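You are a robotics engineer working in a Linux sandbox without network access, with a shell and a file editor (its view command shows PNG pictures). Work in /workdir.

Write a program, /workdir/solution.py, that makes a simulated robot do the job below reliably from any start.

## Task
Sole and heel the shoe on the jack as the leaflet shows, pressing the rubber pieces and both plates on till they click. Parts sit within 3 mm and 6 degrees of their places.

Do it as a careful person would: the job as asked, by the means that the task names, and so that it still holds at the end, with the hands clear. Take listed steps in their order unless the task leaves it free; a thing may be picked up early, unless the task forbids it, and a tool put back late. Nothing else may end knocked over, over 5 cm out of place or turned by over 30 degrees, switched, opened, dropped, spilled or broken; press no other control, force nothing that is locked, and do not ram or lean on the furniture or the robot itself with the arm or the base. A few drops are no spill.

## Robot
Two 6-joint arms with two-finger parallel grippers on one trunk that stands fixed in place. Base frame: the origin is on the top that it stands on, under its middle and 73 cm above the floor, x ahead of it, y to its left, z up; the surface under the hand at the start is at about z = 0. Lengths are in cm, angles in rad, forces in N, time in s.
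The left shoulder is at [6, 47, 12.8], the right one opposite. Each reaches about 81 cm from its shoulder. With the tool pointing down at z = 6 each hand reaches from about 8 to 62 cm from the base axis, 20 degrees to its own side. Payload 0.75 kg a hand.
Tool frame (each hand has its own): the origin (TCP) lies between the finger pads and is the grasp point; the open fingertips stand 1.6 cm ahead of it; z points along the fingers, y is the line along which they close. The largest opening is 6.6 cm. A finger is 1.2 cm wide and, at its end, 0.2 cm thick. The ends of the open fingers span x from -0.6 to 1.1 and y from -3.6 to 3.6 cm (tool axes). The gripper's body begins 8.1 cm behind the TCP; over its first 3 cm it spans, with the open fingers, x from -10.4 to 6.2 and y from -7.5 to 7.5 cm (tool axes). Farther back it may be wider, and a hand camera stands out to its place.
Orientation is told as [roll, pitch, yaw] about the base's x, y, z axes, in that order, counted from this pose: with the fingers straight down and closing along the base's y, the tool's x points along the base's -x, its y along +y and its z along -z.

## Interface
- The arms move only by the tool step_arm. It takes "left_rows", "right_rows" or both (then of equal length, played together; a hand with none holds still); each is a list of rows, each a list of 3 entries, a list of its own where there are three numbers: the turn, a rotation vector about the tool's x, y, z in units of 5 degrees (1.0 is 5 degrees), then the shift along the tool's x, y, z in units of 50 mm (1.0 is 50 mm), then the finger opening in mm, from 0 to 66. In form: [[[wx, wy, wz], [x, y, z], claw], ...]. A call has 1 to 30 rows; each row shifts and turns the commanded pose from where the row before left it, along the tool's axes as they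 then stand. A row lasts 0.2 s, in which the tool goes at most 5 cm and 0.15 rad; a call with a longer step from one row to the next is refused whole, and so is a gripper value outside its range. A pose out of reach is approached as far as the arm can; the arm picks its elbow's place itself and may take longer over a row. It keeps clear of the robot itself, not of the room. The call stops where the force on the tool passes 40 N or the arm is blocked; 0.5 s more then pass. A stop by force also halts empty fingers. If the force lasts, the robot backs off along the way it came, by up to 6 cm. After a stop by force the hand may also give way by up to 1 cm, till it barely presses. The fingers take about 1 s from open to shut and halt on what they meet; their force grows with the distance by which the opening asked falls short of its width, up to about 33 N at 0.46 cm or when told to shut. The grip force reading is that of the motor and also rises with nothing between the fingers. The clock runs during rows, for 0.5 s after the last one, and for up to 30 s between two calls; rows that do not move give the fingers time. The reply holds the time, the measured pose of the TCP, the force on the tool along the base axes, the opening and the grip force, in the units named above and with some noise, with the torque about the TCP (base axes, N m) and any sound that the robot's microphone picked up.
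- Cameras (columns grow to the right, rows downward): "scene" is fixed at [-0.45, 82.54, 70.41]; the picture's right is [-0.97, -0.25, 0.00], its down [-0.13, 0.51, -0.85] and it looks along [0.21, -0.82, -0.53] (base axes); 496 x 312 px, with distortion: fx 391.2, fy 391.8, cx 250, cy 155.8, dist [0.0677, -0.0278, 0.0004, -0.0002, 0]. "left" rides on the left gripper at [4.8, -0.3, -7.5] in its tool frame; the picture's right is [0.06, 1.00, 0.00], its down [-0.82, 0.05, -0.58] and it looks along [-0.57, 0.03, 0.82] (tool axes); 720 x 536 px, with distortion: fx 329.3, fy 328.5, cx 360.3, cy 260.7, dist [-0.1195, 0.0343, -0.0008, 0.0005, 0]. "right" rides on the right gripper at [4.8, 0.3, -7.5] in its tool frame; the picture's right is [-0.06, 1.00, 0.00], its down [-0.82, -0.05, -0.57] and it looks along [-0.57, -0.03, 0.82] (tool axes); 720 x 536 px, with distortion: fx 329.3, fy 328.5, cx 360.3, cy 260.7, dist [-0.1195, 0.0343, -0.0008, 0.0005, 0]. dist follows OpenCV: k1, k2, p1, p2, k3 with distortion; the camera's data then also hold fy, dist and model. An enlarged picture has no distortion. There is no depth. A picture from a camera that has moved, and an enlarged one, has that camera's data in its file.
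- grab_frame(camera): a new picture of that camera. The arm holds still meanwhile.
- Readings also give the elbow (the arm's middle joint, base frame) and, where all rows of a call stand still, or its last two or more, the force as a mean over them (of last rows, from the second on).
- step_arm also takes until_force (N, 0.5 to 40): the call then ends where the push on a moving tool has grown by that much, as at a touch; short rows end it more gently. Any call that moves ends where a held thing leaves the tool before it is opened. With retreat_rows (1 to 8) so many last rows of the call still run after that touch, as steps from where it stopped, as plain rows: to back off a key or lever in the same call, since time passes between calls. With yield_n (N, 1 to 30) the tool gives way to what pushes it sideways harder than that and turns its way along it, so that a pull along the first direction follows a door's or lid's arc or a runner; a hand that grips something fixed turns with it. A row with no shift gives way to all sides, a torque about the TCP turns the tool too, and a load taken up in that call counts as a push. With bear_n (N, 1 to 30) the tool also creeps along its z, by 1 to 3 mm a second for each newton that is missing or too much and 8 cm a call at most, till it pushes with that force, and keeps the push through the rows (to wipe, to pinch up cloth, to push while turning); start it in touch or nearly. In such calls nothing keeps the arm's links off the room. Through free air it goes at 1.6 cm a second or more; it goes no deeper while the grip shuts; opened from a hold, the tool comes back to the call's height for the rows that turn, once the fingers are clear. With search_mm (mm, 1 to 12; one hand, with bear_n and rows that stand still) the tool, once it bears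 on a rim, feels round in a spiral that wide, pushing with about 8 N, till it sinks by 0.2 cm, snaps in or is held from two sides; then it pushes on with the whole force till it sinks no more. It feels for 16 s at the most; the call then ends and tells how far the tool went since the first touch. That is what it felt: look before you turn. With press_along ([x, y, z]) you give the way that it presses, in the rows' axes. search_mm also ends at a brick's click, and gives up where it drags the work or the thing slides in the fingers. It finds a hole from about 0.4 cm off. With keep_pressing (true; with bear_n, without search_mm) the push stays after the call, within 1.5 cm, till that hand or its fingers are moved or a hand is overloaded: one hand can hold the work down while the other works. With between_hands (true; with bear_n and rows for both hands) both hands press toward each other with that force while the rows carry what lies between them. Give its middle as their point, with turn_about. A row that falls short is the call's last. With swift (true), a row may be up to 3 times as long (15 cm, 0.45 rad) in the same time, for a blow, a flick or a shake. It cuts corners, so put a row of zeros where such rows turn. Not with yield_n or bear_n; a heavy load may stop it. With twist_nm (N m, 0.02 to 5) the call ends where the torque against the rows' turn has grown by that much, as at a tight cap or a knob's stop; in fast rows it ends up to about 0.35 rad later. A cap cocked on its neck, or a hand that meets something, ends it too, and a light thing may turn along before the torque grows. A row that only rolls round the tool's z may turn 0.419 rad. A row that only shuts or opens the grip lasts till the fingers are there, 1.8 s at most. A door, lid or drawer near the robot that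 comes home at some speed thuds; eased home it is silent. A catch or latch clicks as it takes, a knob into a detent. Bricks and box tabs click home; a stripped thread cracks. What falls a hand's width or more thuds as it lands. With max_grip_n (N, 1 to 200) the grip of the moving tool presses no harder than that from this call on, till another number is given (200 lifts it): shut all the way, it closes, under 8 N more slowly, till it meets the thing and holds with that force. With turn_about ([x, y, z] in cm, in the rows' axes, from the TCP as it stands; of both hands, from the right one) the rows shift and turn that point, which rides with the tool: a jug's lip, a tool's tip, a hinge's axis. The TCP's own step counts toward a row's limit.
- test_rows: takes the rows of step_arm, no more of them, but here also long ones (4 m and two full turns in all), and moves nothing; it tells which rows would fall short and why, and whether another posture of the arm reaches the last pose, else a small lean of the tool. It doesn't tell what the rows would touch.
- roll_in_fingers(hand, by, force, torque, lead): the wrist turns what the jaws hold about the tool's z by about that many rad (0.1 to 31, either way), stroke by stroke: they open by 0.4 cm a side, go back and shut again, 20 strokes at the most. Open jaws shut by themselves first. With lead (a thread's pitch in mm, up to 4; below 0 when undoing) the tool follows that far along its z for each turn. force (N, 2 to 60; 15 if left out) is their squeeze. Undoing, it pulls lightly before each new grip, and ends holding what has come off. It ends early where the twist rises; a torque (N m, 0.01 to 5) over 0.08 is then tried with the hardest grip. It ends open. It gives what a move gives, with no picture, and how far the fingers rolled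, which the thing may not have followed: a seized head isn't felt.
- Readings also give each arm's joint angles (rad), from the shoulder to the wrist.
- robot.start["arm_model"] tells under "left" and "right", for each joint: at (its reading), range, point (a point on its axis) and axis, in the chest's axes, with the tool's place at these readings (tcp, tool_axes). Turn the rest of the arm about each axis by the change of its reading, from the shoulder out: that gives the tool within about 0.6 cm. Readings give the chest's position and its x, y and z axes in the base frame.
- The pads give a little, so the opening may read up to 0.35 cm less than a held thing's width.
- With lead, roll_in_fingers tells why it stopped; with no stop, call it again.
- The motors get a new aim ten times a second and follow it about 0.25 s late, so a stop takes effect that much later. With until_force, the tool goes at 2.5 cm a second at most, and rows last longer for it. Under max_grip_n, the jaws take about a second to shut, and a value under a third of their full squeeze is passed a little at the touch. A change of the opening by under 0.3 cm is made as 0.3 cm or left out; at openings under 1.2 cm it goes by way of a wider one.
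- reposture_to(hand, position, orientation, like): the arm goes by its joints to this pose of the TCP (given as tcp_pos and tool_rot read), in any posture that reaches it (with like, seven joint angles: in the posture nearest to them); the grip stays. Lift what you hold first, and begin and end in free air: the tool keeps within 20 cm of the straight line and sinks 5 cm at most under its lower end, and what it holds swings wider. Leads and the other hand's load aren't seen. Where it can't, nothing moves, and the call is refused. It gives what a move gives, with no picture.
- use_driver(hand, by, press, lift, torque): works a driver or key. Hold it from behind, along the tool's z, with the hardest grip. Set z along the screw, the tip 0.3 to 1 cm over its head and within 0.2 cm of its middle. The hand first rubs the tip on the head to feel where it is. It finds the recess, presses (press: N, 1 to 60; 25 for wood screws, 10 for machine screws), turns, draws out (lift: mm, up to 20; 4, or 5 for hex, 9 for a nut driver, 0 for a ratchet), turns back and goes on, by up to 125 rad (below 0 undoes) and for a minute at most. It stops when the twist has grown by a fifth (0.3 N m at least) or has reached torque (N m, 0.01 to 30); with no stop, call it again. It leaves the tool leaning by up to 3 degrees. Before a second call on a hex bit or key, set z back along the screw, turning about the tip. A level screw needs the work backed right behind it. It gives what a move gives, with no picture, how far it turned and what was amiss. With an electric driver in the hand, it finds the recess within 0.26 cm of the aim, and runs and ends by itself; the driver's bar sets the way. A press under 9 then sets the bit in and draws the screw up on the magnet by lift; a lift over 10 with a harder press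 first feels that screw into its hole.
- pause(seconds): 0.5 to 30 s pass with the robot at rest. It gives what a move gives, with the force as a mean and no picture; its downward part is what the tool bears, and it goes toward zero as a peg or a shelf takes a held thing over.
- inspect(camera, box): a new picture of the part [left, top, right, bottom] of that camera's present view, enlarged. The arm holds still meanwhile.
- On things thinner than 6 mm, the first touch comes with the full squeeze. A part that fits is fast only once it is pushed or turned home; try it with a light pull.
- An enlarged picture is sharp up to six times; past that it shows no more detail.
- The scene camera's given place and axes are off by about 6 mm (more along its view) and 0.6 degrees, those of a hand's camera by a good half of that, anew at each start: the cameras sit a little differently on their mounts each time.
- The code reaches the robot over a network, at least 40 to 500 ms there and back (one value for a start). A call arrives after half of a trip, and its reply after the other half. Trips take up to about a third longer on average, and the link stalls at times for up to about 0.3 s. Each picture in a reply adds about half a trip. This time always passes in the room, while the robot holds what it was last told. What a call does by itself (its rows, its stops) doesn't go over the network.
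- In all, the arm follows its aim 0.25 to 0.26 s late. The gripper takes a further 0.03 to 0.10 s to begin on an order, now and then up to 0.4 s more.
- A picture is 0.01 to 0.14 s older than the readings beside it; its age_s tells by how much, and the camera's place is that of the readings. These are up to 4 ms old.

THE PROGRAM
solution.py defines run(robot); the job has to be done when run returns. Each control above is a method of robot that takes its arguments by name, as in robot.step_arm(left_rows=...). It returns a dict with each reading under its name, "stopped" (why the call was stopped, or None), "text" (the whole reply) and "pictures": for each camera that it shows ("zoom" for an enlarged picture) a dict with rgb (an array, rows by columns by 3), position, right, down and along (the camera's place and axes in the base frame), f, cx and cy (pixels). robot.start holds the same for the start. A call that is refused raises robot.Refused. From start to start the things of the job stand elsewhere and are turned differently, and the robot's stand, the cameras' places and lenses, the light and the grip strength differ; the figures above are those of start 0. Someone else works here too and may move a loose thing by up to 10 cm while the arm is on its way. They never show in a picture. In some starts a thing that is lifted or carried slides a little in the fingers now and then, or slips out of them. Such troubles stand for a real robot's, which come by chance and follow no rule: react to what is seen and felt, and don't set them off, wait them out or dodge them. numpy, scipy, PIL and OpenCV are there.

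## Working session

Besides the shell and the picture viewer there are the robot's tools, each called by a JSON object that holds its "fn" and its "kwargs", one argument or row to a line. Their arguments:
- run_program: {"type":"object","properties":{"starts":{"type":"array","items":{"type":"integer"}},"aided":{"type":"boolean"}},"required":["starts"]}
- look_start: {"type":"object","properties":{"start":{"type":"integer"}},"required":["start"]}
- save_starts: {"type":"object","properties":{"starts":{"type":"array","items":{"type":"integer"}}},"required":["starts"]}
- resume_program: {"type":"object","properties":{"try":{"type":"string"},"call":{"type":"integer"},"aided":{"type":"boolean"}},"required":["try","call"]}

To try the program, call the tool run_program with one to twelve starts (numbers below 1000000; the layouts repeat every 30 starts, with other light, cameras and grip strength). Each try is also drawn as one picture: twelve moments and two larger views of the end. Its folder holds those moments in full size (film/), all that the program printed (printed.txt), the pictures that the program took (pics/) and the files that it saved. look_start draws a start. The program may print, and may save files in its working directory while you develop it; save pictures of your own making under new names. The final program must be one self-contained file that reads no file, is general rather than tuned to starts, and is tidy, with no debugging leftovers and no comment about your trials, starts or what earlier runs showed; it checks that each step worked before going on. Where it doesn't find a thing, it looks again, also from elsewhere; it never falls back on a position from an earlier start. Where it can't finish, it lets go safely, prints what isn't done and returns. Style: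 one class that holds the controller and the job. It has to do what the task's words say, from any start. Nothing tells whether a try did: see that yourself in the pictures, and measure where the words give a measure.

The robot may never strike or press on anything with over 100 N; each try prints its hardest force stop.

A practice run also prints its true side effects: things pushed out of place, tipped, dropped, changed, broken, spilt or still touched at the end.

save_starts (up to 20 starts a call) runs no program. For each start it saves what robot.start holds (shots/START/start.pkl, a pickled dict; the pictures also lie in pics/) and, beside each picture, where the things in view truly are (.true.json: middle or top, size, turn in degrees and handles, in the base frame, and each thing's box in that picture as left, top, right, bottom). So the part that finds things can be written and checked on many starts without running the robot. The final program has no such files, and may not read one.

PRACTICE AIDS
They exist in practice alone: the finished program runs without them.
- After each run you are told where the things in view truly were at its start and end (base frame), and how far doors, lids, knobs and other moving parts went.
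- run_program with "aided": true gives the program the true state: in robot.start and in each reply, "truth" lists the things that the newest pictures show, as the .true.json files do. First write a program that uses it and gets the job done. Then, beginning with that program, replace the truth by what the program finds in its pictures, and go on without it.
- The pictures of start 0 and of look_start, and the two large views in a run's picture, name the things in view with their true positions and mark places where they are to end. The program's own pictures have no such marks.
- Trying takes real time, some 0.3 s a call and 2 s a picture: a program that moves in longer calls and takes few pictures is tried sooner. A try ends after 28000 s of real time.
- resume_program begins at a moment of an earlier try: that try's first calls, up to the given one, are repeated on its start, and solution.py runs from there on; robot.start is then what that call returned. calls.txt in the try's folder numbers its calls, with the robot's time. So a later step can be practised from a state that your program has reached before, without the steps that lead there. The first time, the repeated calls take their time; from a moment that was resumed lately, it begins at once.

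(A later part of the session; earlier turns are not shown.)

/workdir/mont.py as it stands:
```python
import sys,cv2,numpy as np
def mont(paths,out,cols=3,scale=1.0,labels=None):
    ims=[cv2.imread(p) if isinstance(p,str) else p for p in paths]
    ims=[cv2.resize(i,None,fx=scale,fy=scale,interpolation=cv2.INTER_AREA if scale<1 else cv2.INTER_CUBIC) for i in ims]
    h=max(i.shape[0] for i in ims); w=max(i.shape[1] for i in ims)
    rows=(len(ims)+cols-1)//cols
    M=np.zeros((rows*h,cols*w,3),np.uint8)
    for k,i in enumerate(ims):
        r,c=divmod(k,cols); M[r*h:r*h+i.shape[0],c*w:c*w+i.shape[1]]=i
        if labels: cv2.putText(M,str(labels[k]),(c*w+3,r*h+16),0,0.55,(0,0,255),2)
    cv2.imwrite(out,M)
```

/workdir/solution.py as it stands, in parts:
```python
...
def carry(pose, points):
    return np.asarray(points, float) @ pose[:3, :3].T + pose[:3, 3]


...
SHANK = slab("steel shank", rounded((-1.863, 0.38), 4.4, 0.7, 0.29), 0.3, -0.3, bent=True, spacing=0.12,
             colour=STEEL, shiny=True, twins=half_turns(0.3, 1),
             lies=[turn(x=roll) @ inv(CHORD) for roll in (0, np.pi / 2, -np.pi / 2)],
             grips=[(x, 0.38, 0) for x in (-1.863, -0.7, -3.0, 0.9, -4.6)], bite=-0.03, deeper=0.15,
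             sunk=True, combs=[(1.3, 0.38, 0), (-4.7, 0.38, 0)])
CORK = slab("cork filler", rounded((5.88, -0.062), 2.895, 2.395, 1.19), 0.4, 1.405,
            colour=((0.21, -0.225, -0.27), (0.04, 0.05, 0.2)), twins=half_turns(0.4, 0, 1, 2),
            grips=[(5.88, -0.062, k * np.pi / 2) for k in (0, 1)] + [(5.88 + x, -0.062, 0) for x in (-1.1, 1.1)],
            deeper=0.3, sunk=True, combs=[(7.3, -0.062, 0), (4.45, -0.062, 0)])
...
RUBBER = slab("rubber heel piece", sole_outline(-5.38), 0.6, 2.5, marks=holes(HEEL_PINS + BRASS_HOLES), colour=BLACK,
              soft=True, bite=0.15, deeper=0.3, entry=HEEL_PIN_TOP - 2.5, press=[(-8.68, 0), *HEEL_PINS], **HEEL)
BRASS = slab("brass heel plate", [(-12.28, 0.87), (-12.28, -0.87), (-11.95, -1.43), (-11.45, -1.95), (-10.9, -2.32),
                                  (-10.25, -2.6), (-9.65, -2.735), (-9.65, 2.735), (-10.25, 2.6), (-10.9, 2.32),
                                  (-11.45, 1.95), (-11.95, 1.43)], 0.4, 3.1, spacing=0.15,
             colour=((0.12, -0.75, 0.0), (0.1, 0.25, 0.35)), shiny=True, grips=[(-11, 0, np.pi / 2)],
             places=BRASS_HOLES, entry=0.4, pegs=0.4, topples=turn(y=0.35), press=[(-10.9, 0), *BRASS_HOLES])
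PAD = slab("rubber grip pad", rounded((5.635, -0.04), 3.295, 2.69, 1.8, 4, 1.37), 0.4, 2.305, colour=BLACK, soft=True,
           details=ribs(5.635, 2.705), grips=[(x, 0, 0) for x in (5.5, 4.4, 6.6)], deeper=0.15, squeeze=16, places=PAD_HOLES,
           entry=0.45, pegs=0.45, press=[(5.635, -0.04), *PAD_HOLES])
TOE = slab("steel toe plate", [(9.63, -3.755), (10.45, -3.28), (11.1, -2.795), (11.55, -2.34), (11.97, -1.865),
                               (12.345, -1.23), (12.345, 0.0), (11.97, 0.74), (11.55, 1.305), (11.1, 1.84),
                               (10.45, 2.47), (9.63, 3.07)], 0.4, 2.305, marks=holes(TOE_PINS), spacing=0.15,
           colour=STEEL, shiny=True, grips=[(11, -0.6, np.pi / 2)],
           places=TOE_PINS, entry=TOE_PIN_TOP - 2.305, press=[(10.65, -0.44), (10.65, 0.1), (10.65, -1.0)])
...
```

View /workdir/runs/050_start213/film.png

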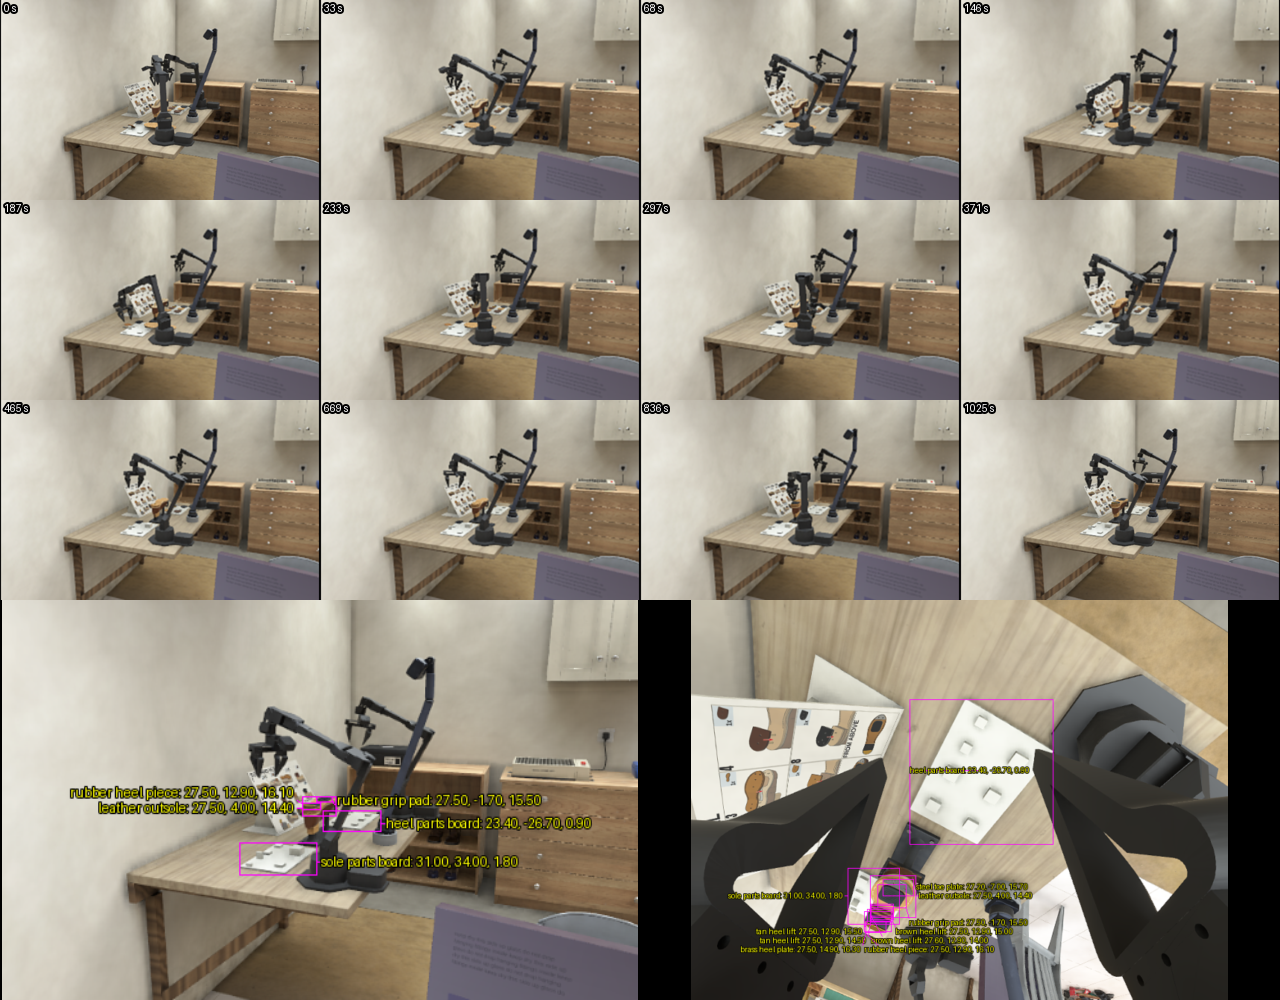

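```bash
cd /workdir && python - <<'EOF'
import cv2,glob,numpy as np
from mont import mont
def m(run,ns,out,cols=6,size=(300,223)):
    mont([cv2.resize(cv2.imread(f'runs/{run}/pics/{n}_zoom.png'),size,interpolation=cv2.INTER_AREA) for n in ns],out,cols,1,ns)
m('050_start213','163 166 168 170 178 182 188 192 196'.split()+[f.split('/')[-1][:3] for f in sorted(glob.glob('runs/050_start213/pics/*_zoom.png'))[45:54]],'v/b.png')
m('050_start224','527 529 531 536 545 549 551 555 561 565 573 576 580 584 588 592 595 606 608 610 615 624 628 631 635 642 646 649 656'.split(),'v/c.png')
m('050_start232','555 557 559 564 571 575 578 582 585 589 596 600 603 607 612 616 619 630 633 635 640 650 654 657 661 663 667 670'.split(),'v/d.png')
EOF
```

```text
(no output)
```

View /workdir/v/a.png

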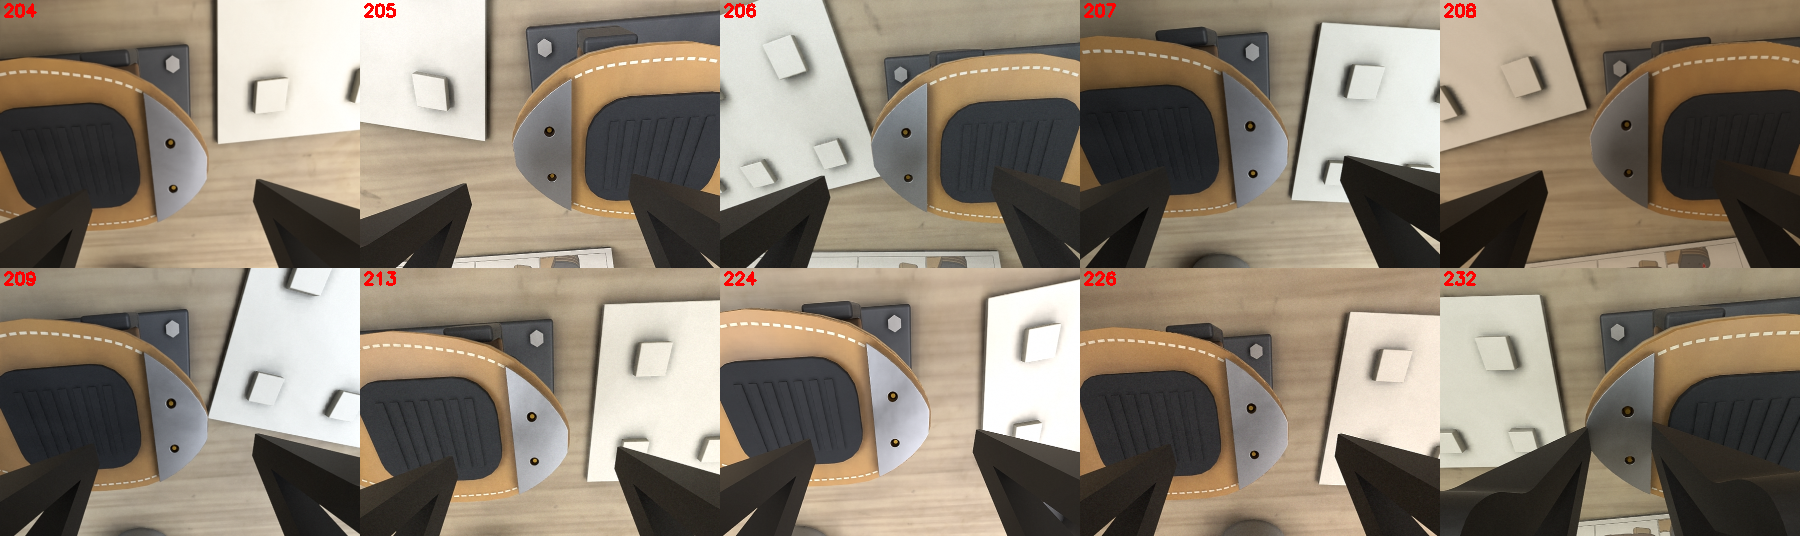

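View /workdir/v/b.png

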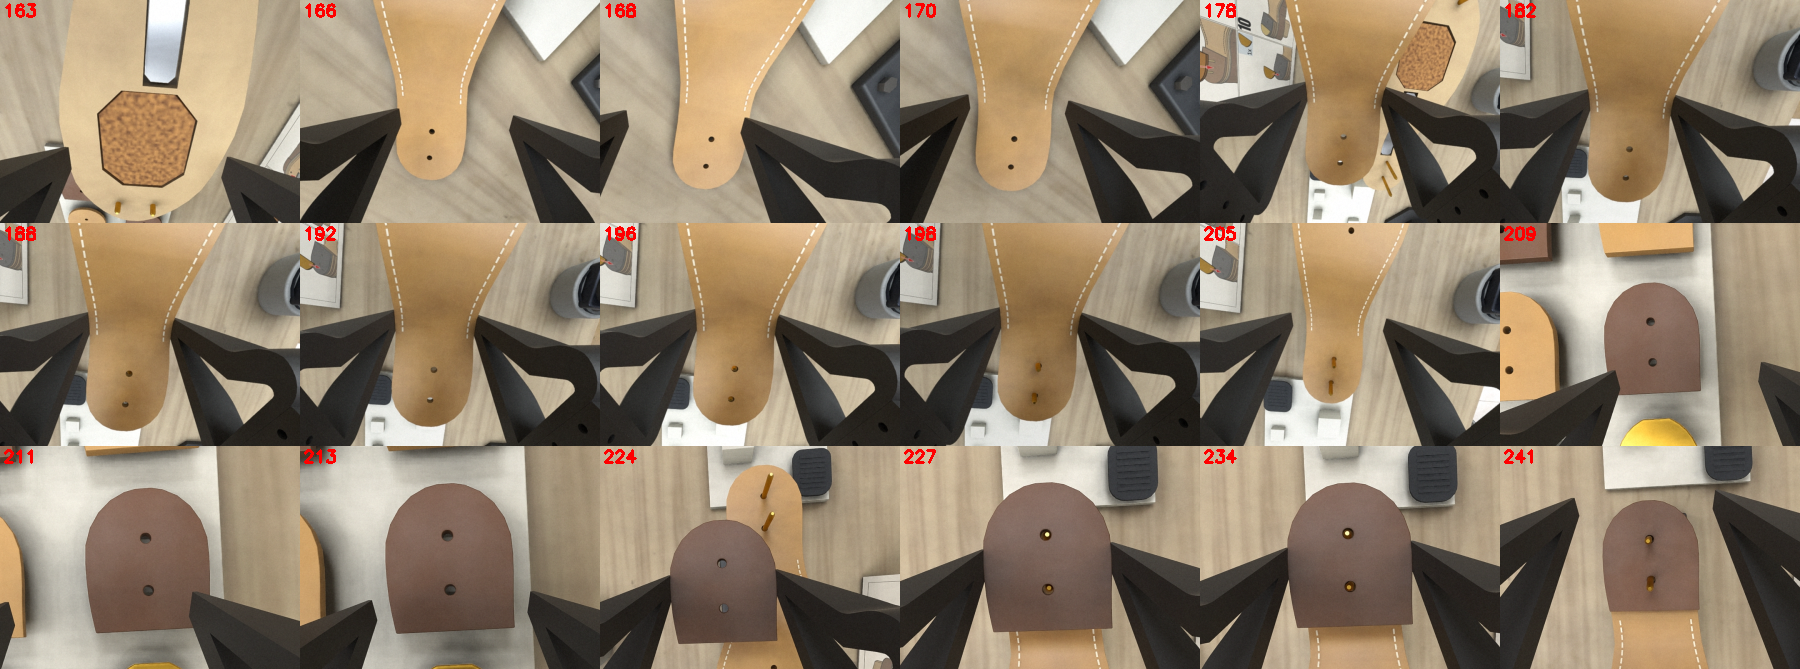

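View /workdir/v/c.png

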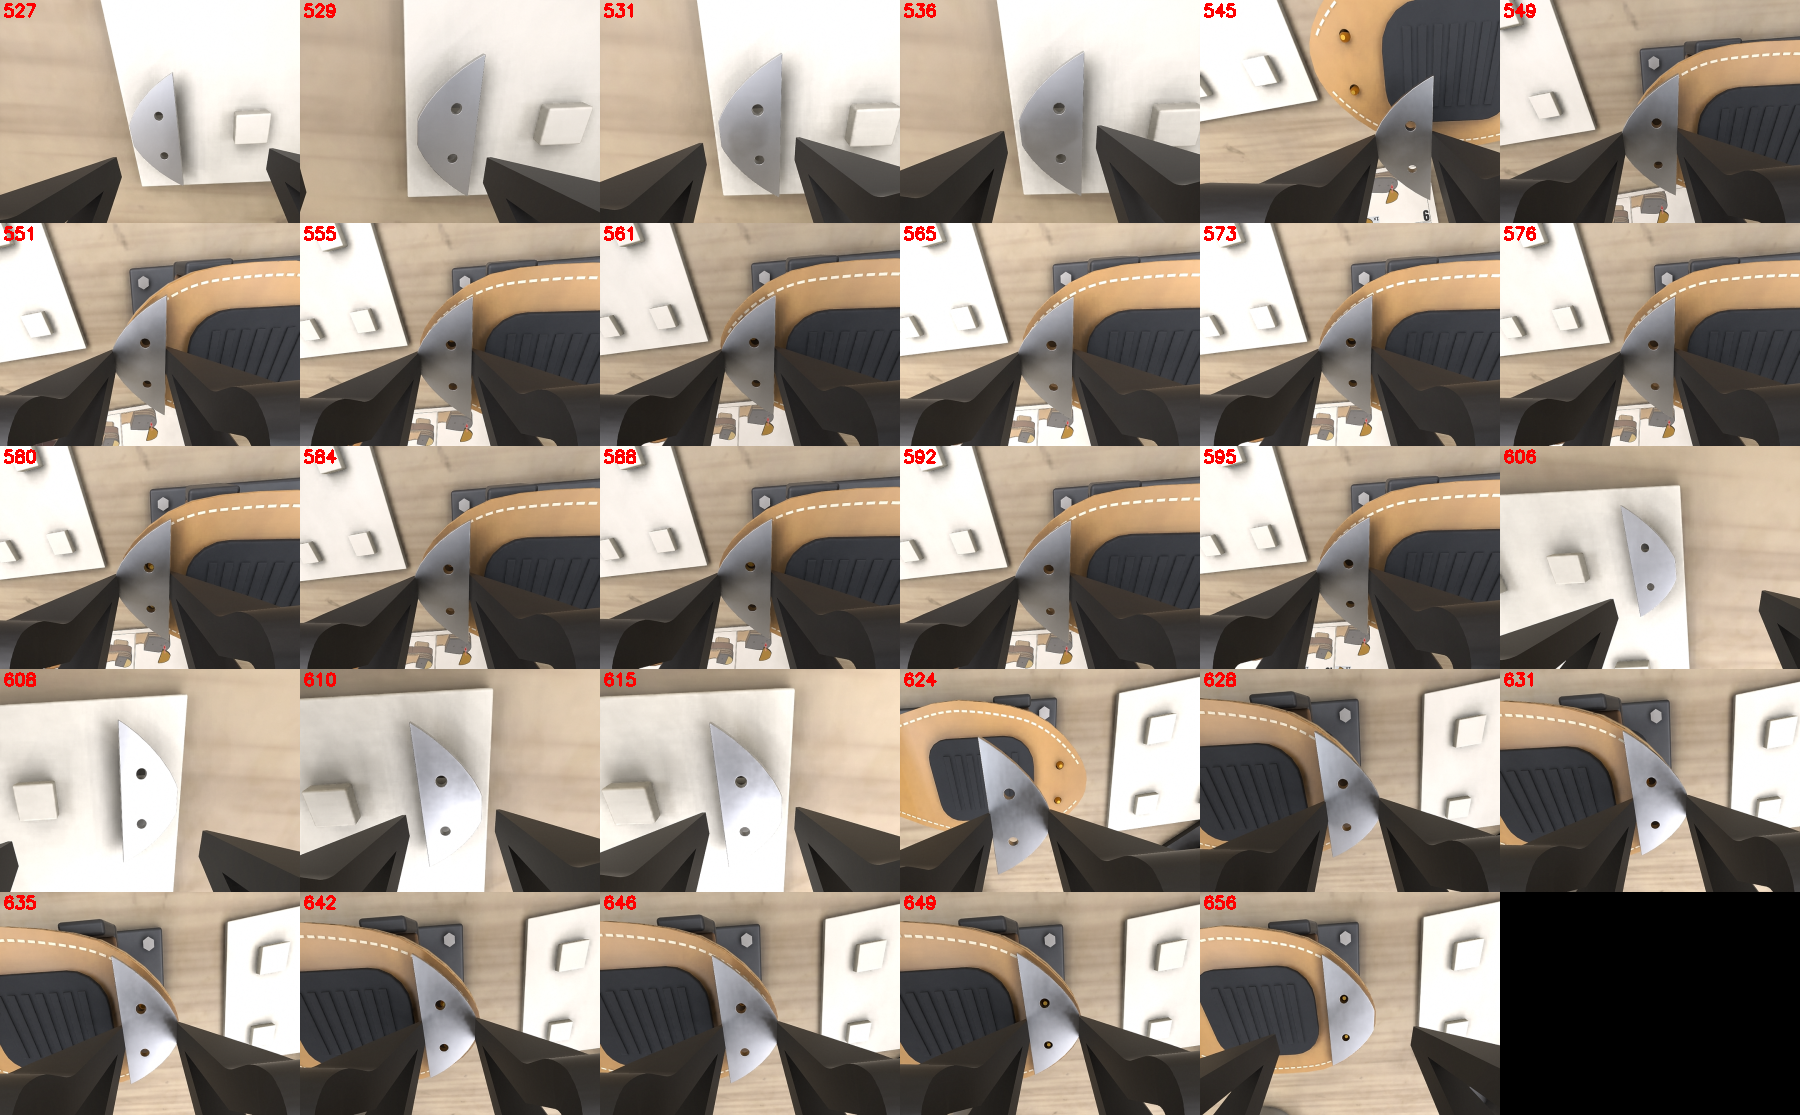

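View /workdir/v/d.png

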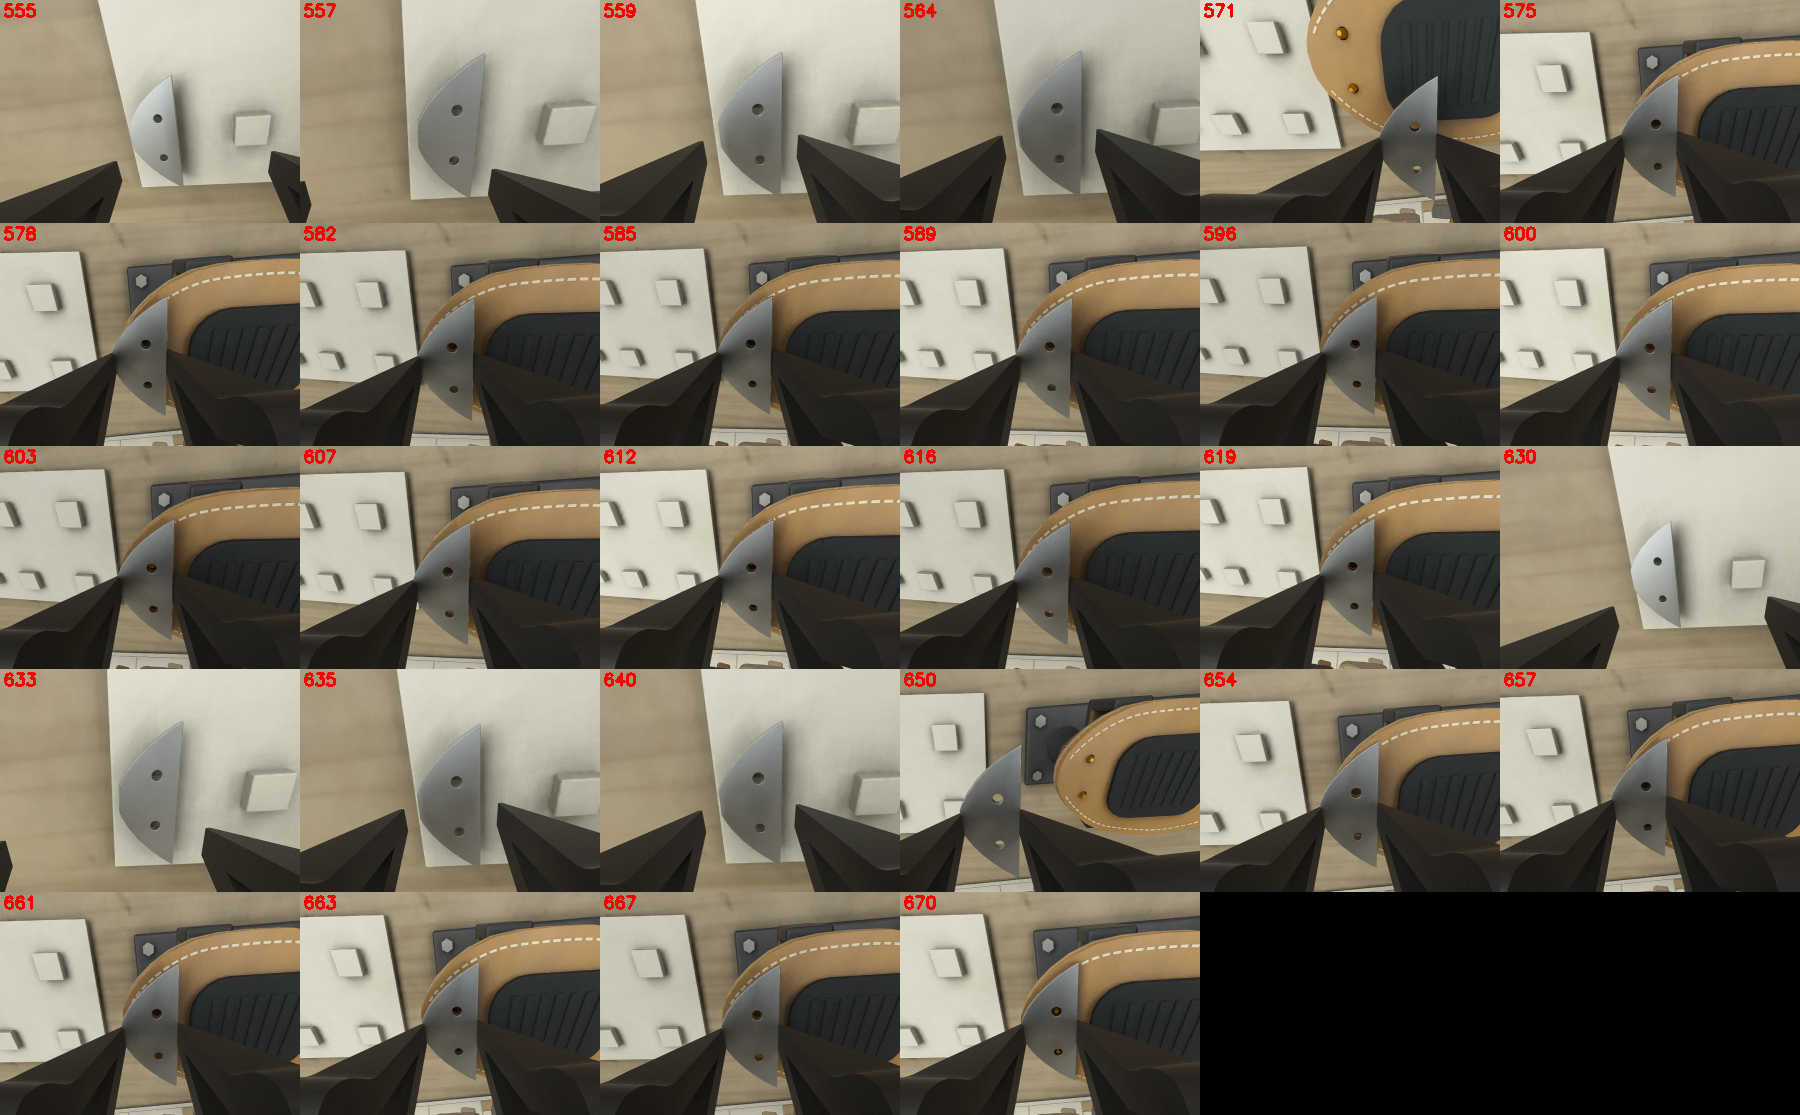

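```bash
cd /workdir && cat > t17.py <<'EOF'
import numpy as np
from solution import *
# end positions as reported by run 050; the outsole's pins fix the shoe, whose start place is given
shoe={204:(27.5,4),205:(22.5,9),206:(22.5,-1),207:(27.5,4),208:(27.5,4),209:(27.5,4),213:(27.5,4),224:(27.5,-6),226:(22.5,9),232:(27.5,-6)}
end={'shank':[(27.8,5.8),(22.8,10.9),(22.9,.9),(27.8,5.9),(27.9,5.8),(27.9,5.9),None,(27.9,-4.1),(22.9,10.9),(27.8,-4.1)],
'cork':[(27.3,-1.9),(22.3,3.1),(22.3,-6.9),(27.4,-1.9),(27.4,-1.9),(27.4,-1.9),(27.4,-1.8),(27.4,-11.9),(22.4,3.2),(27.4,-11.8)],
'rubber':[(27.5,12.9),(22.5,17.9),(22.6,7.9),(27.5,12.9),(27.5,12.9),(27.5,12.9),(27.5,12.9),(27.5,2.9),(22.5,17.9),(27.5,2.9)],
'brass':[(27.5,14.9),(22.5,19.9),(22.6,10),(27.5,14.9),(27.5,14.9),(27.5,14.9),(27.5,14.9),(27.5,4.9),(22.6,19.9),(27.6,5)],
'pad':[(27.4,-1.7),(22.3,3.4),(22.3,-6.6),(27.3,-1.6),(27.4,-1.7),(27.5,-1.6),(27.5,-1.7),(27.4,-11.6),(22.4,3.3),(27.3,-11.6)],
'toe':[(27.1,-7),(22,-2),(22,-12),(27,-7),(27,-7),(27.2,-7),(27.2,-7),(27.1,-17),(22.1,-2),(27,-17)]}
for name,part in zip(end,(SHANK,CORK,RUBBER,BRASS,PAD,TOE)):
    r=carry(part.seat,part.rim);c=(r.min(0)+r.max(0))/2
    print(name,'worst %.1f mm'%(10*max(np.hypot(e[0]-s[0]-c[1],e[1]-s[1]+c[0]) for e,s in zip(end[name],shoe.values()) if e)))
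EOF
python t17.py; cmp solution.py final_v4.py && echo same; grep -n "^class \|^def run\|^import\|^from" solution.py; grep -nci "self.say\|open(\|pickle\|imwrite\|truth\|debug\|TODO" solution.py; grep -n "print(" solution.py; sed -n 1,14p solution.py; for s in 204 205 206 207 208 209 213 224 226 232; do tail -1 runs/050_start$s/printed.txt; done | sort | uniq -c
```

```text
shank worst 1.0 mm
cork worst 1.4 mm
rubber worst 1.2 mm
brass worst 1.2 mm
pad worst 1.6 mm
toe worst 1.5 mm
same
8:import contextlib
9:import functools
10:import itertools
11:import re
12:from types import SimpleNamespace as Record
14:import cv2
15:import numpy as np
16:from numpy.linalg import inv, norm
17:from scipy.linalg import block_diag
18:from scipy.ndimage import gaussian_filter, gaussian_filter1d
19:from scipy.optimize import lsq_linear
20:from scipy.spatial.transform import Rotation
929:class Halt(Exception):
937:class Cobbler:
2334:def run(robot):
0
2291:                print(f"Setback: {trouble}.")
2312:                    print(f"Setback: {why}.")
2323:            print(f"Stopped because {why}. Not fitted: {left}.")
2325:            print("All parts are on the shoe, and the rubber pieces and plates have clicked.")
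2331:                print(f"Not parked: {why}.")
"""Sole and heel the shoe on the jack, in the order of the leaflet.

Every thing is found by fitting its known outline to the edges in the hand cameras' pictures.
The shoe also serves as the target on which both arms calibrate their own joints. Lengths are
in cm, angles in rad, and poses are 4 x 4 matrices. A twist is a small motion: a turn about
a pivot, then a shift, both along the base axes.
"""
import contextlib
import functools
import itertools
import re
from types import SimpleNamespace as Record

import cv2
     10 All parts are on the shoe, and the rubber pieces and plates have clicked.
```

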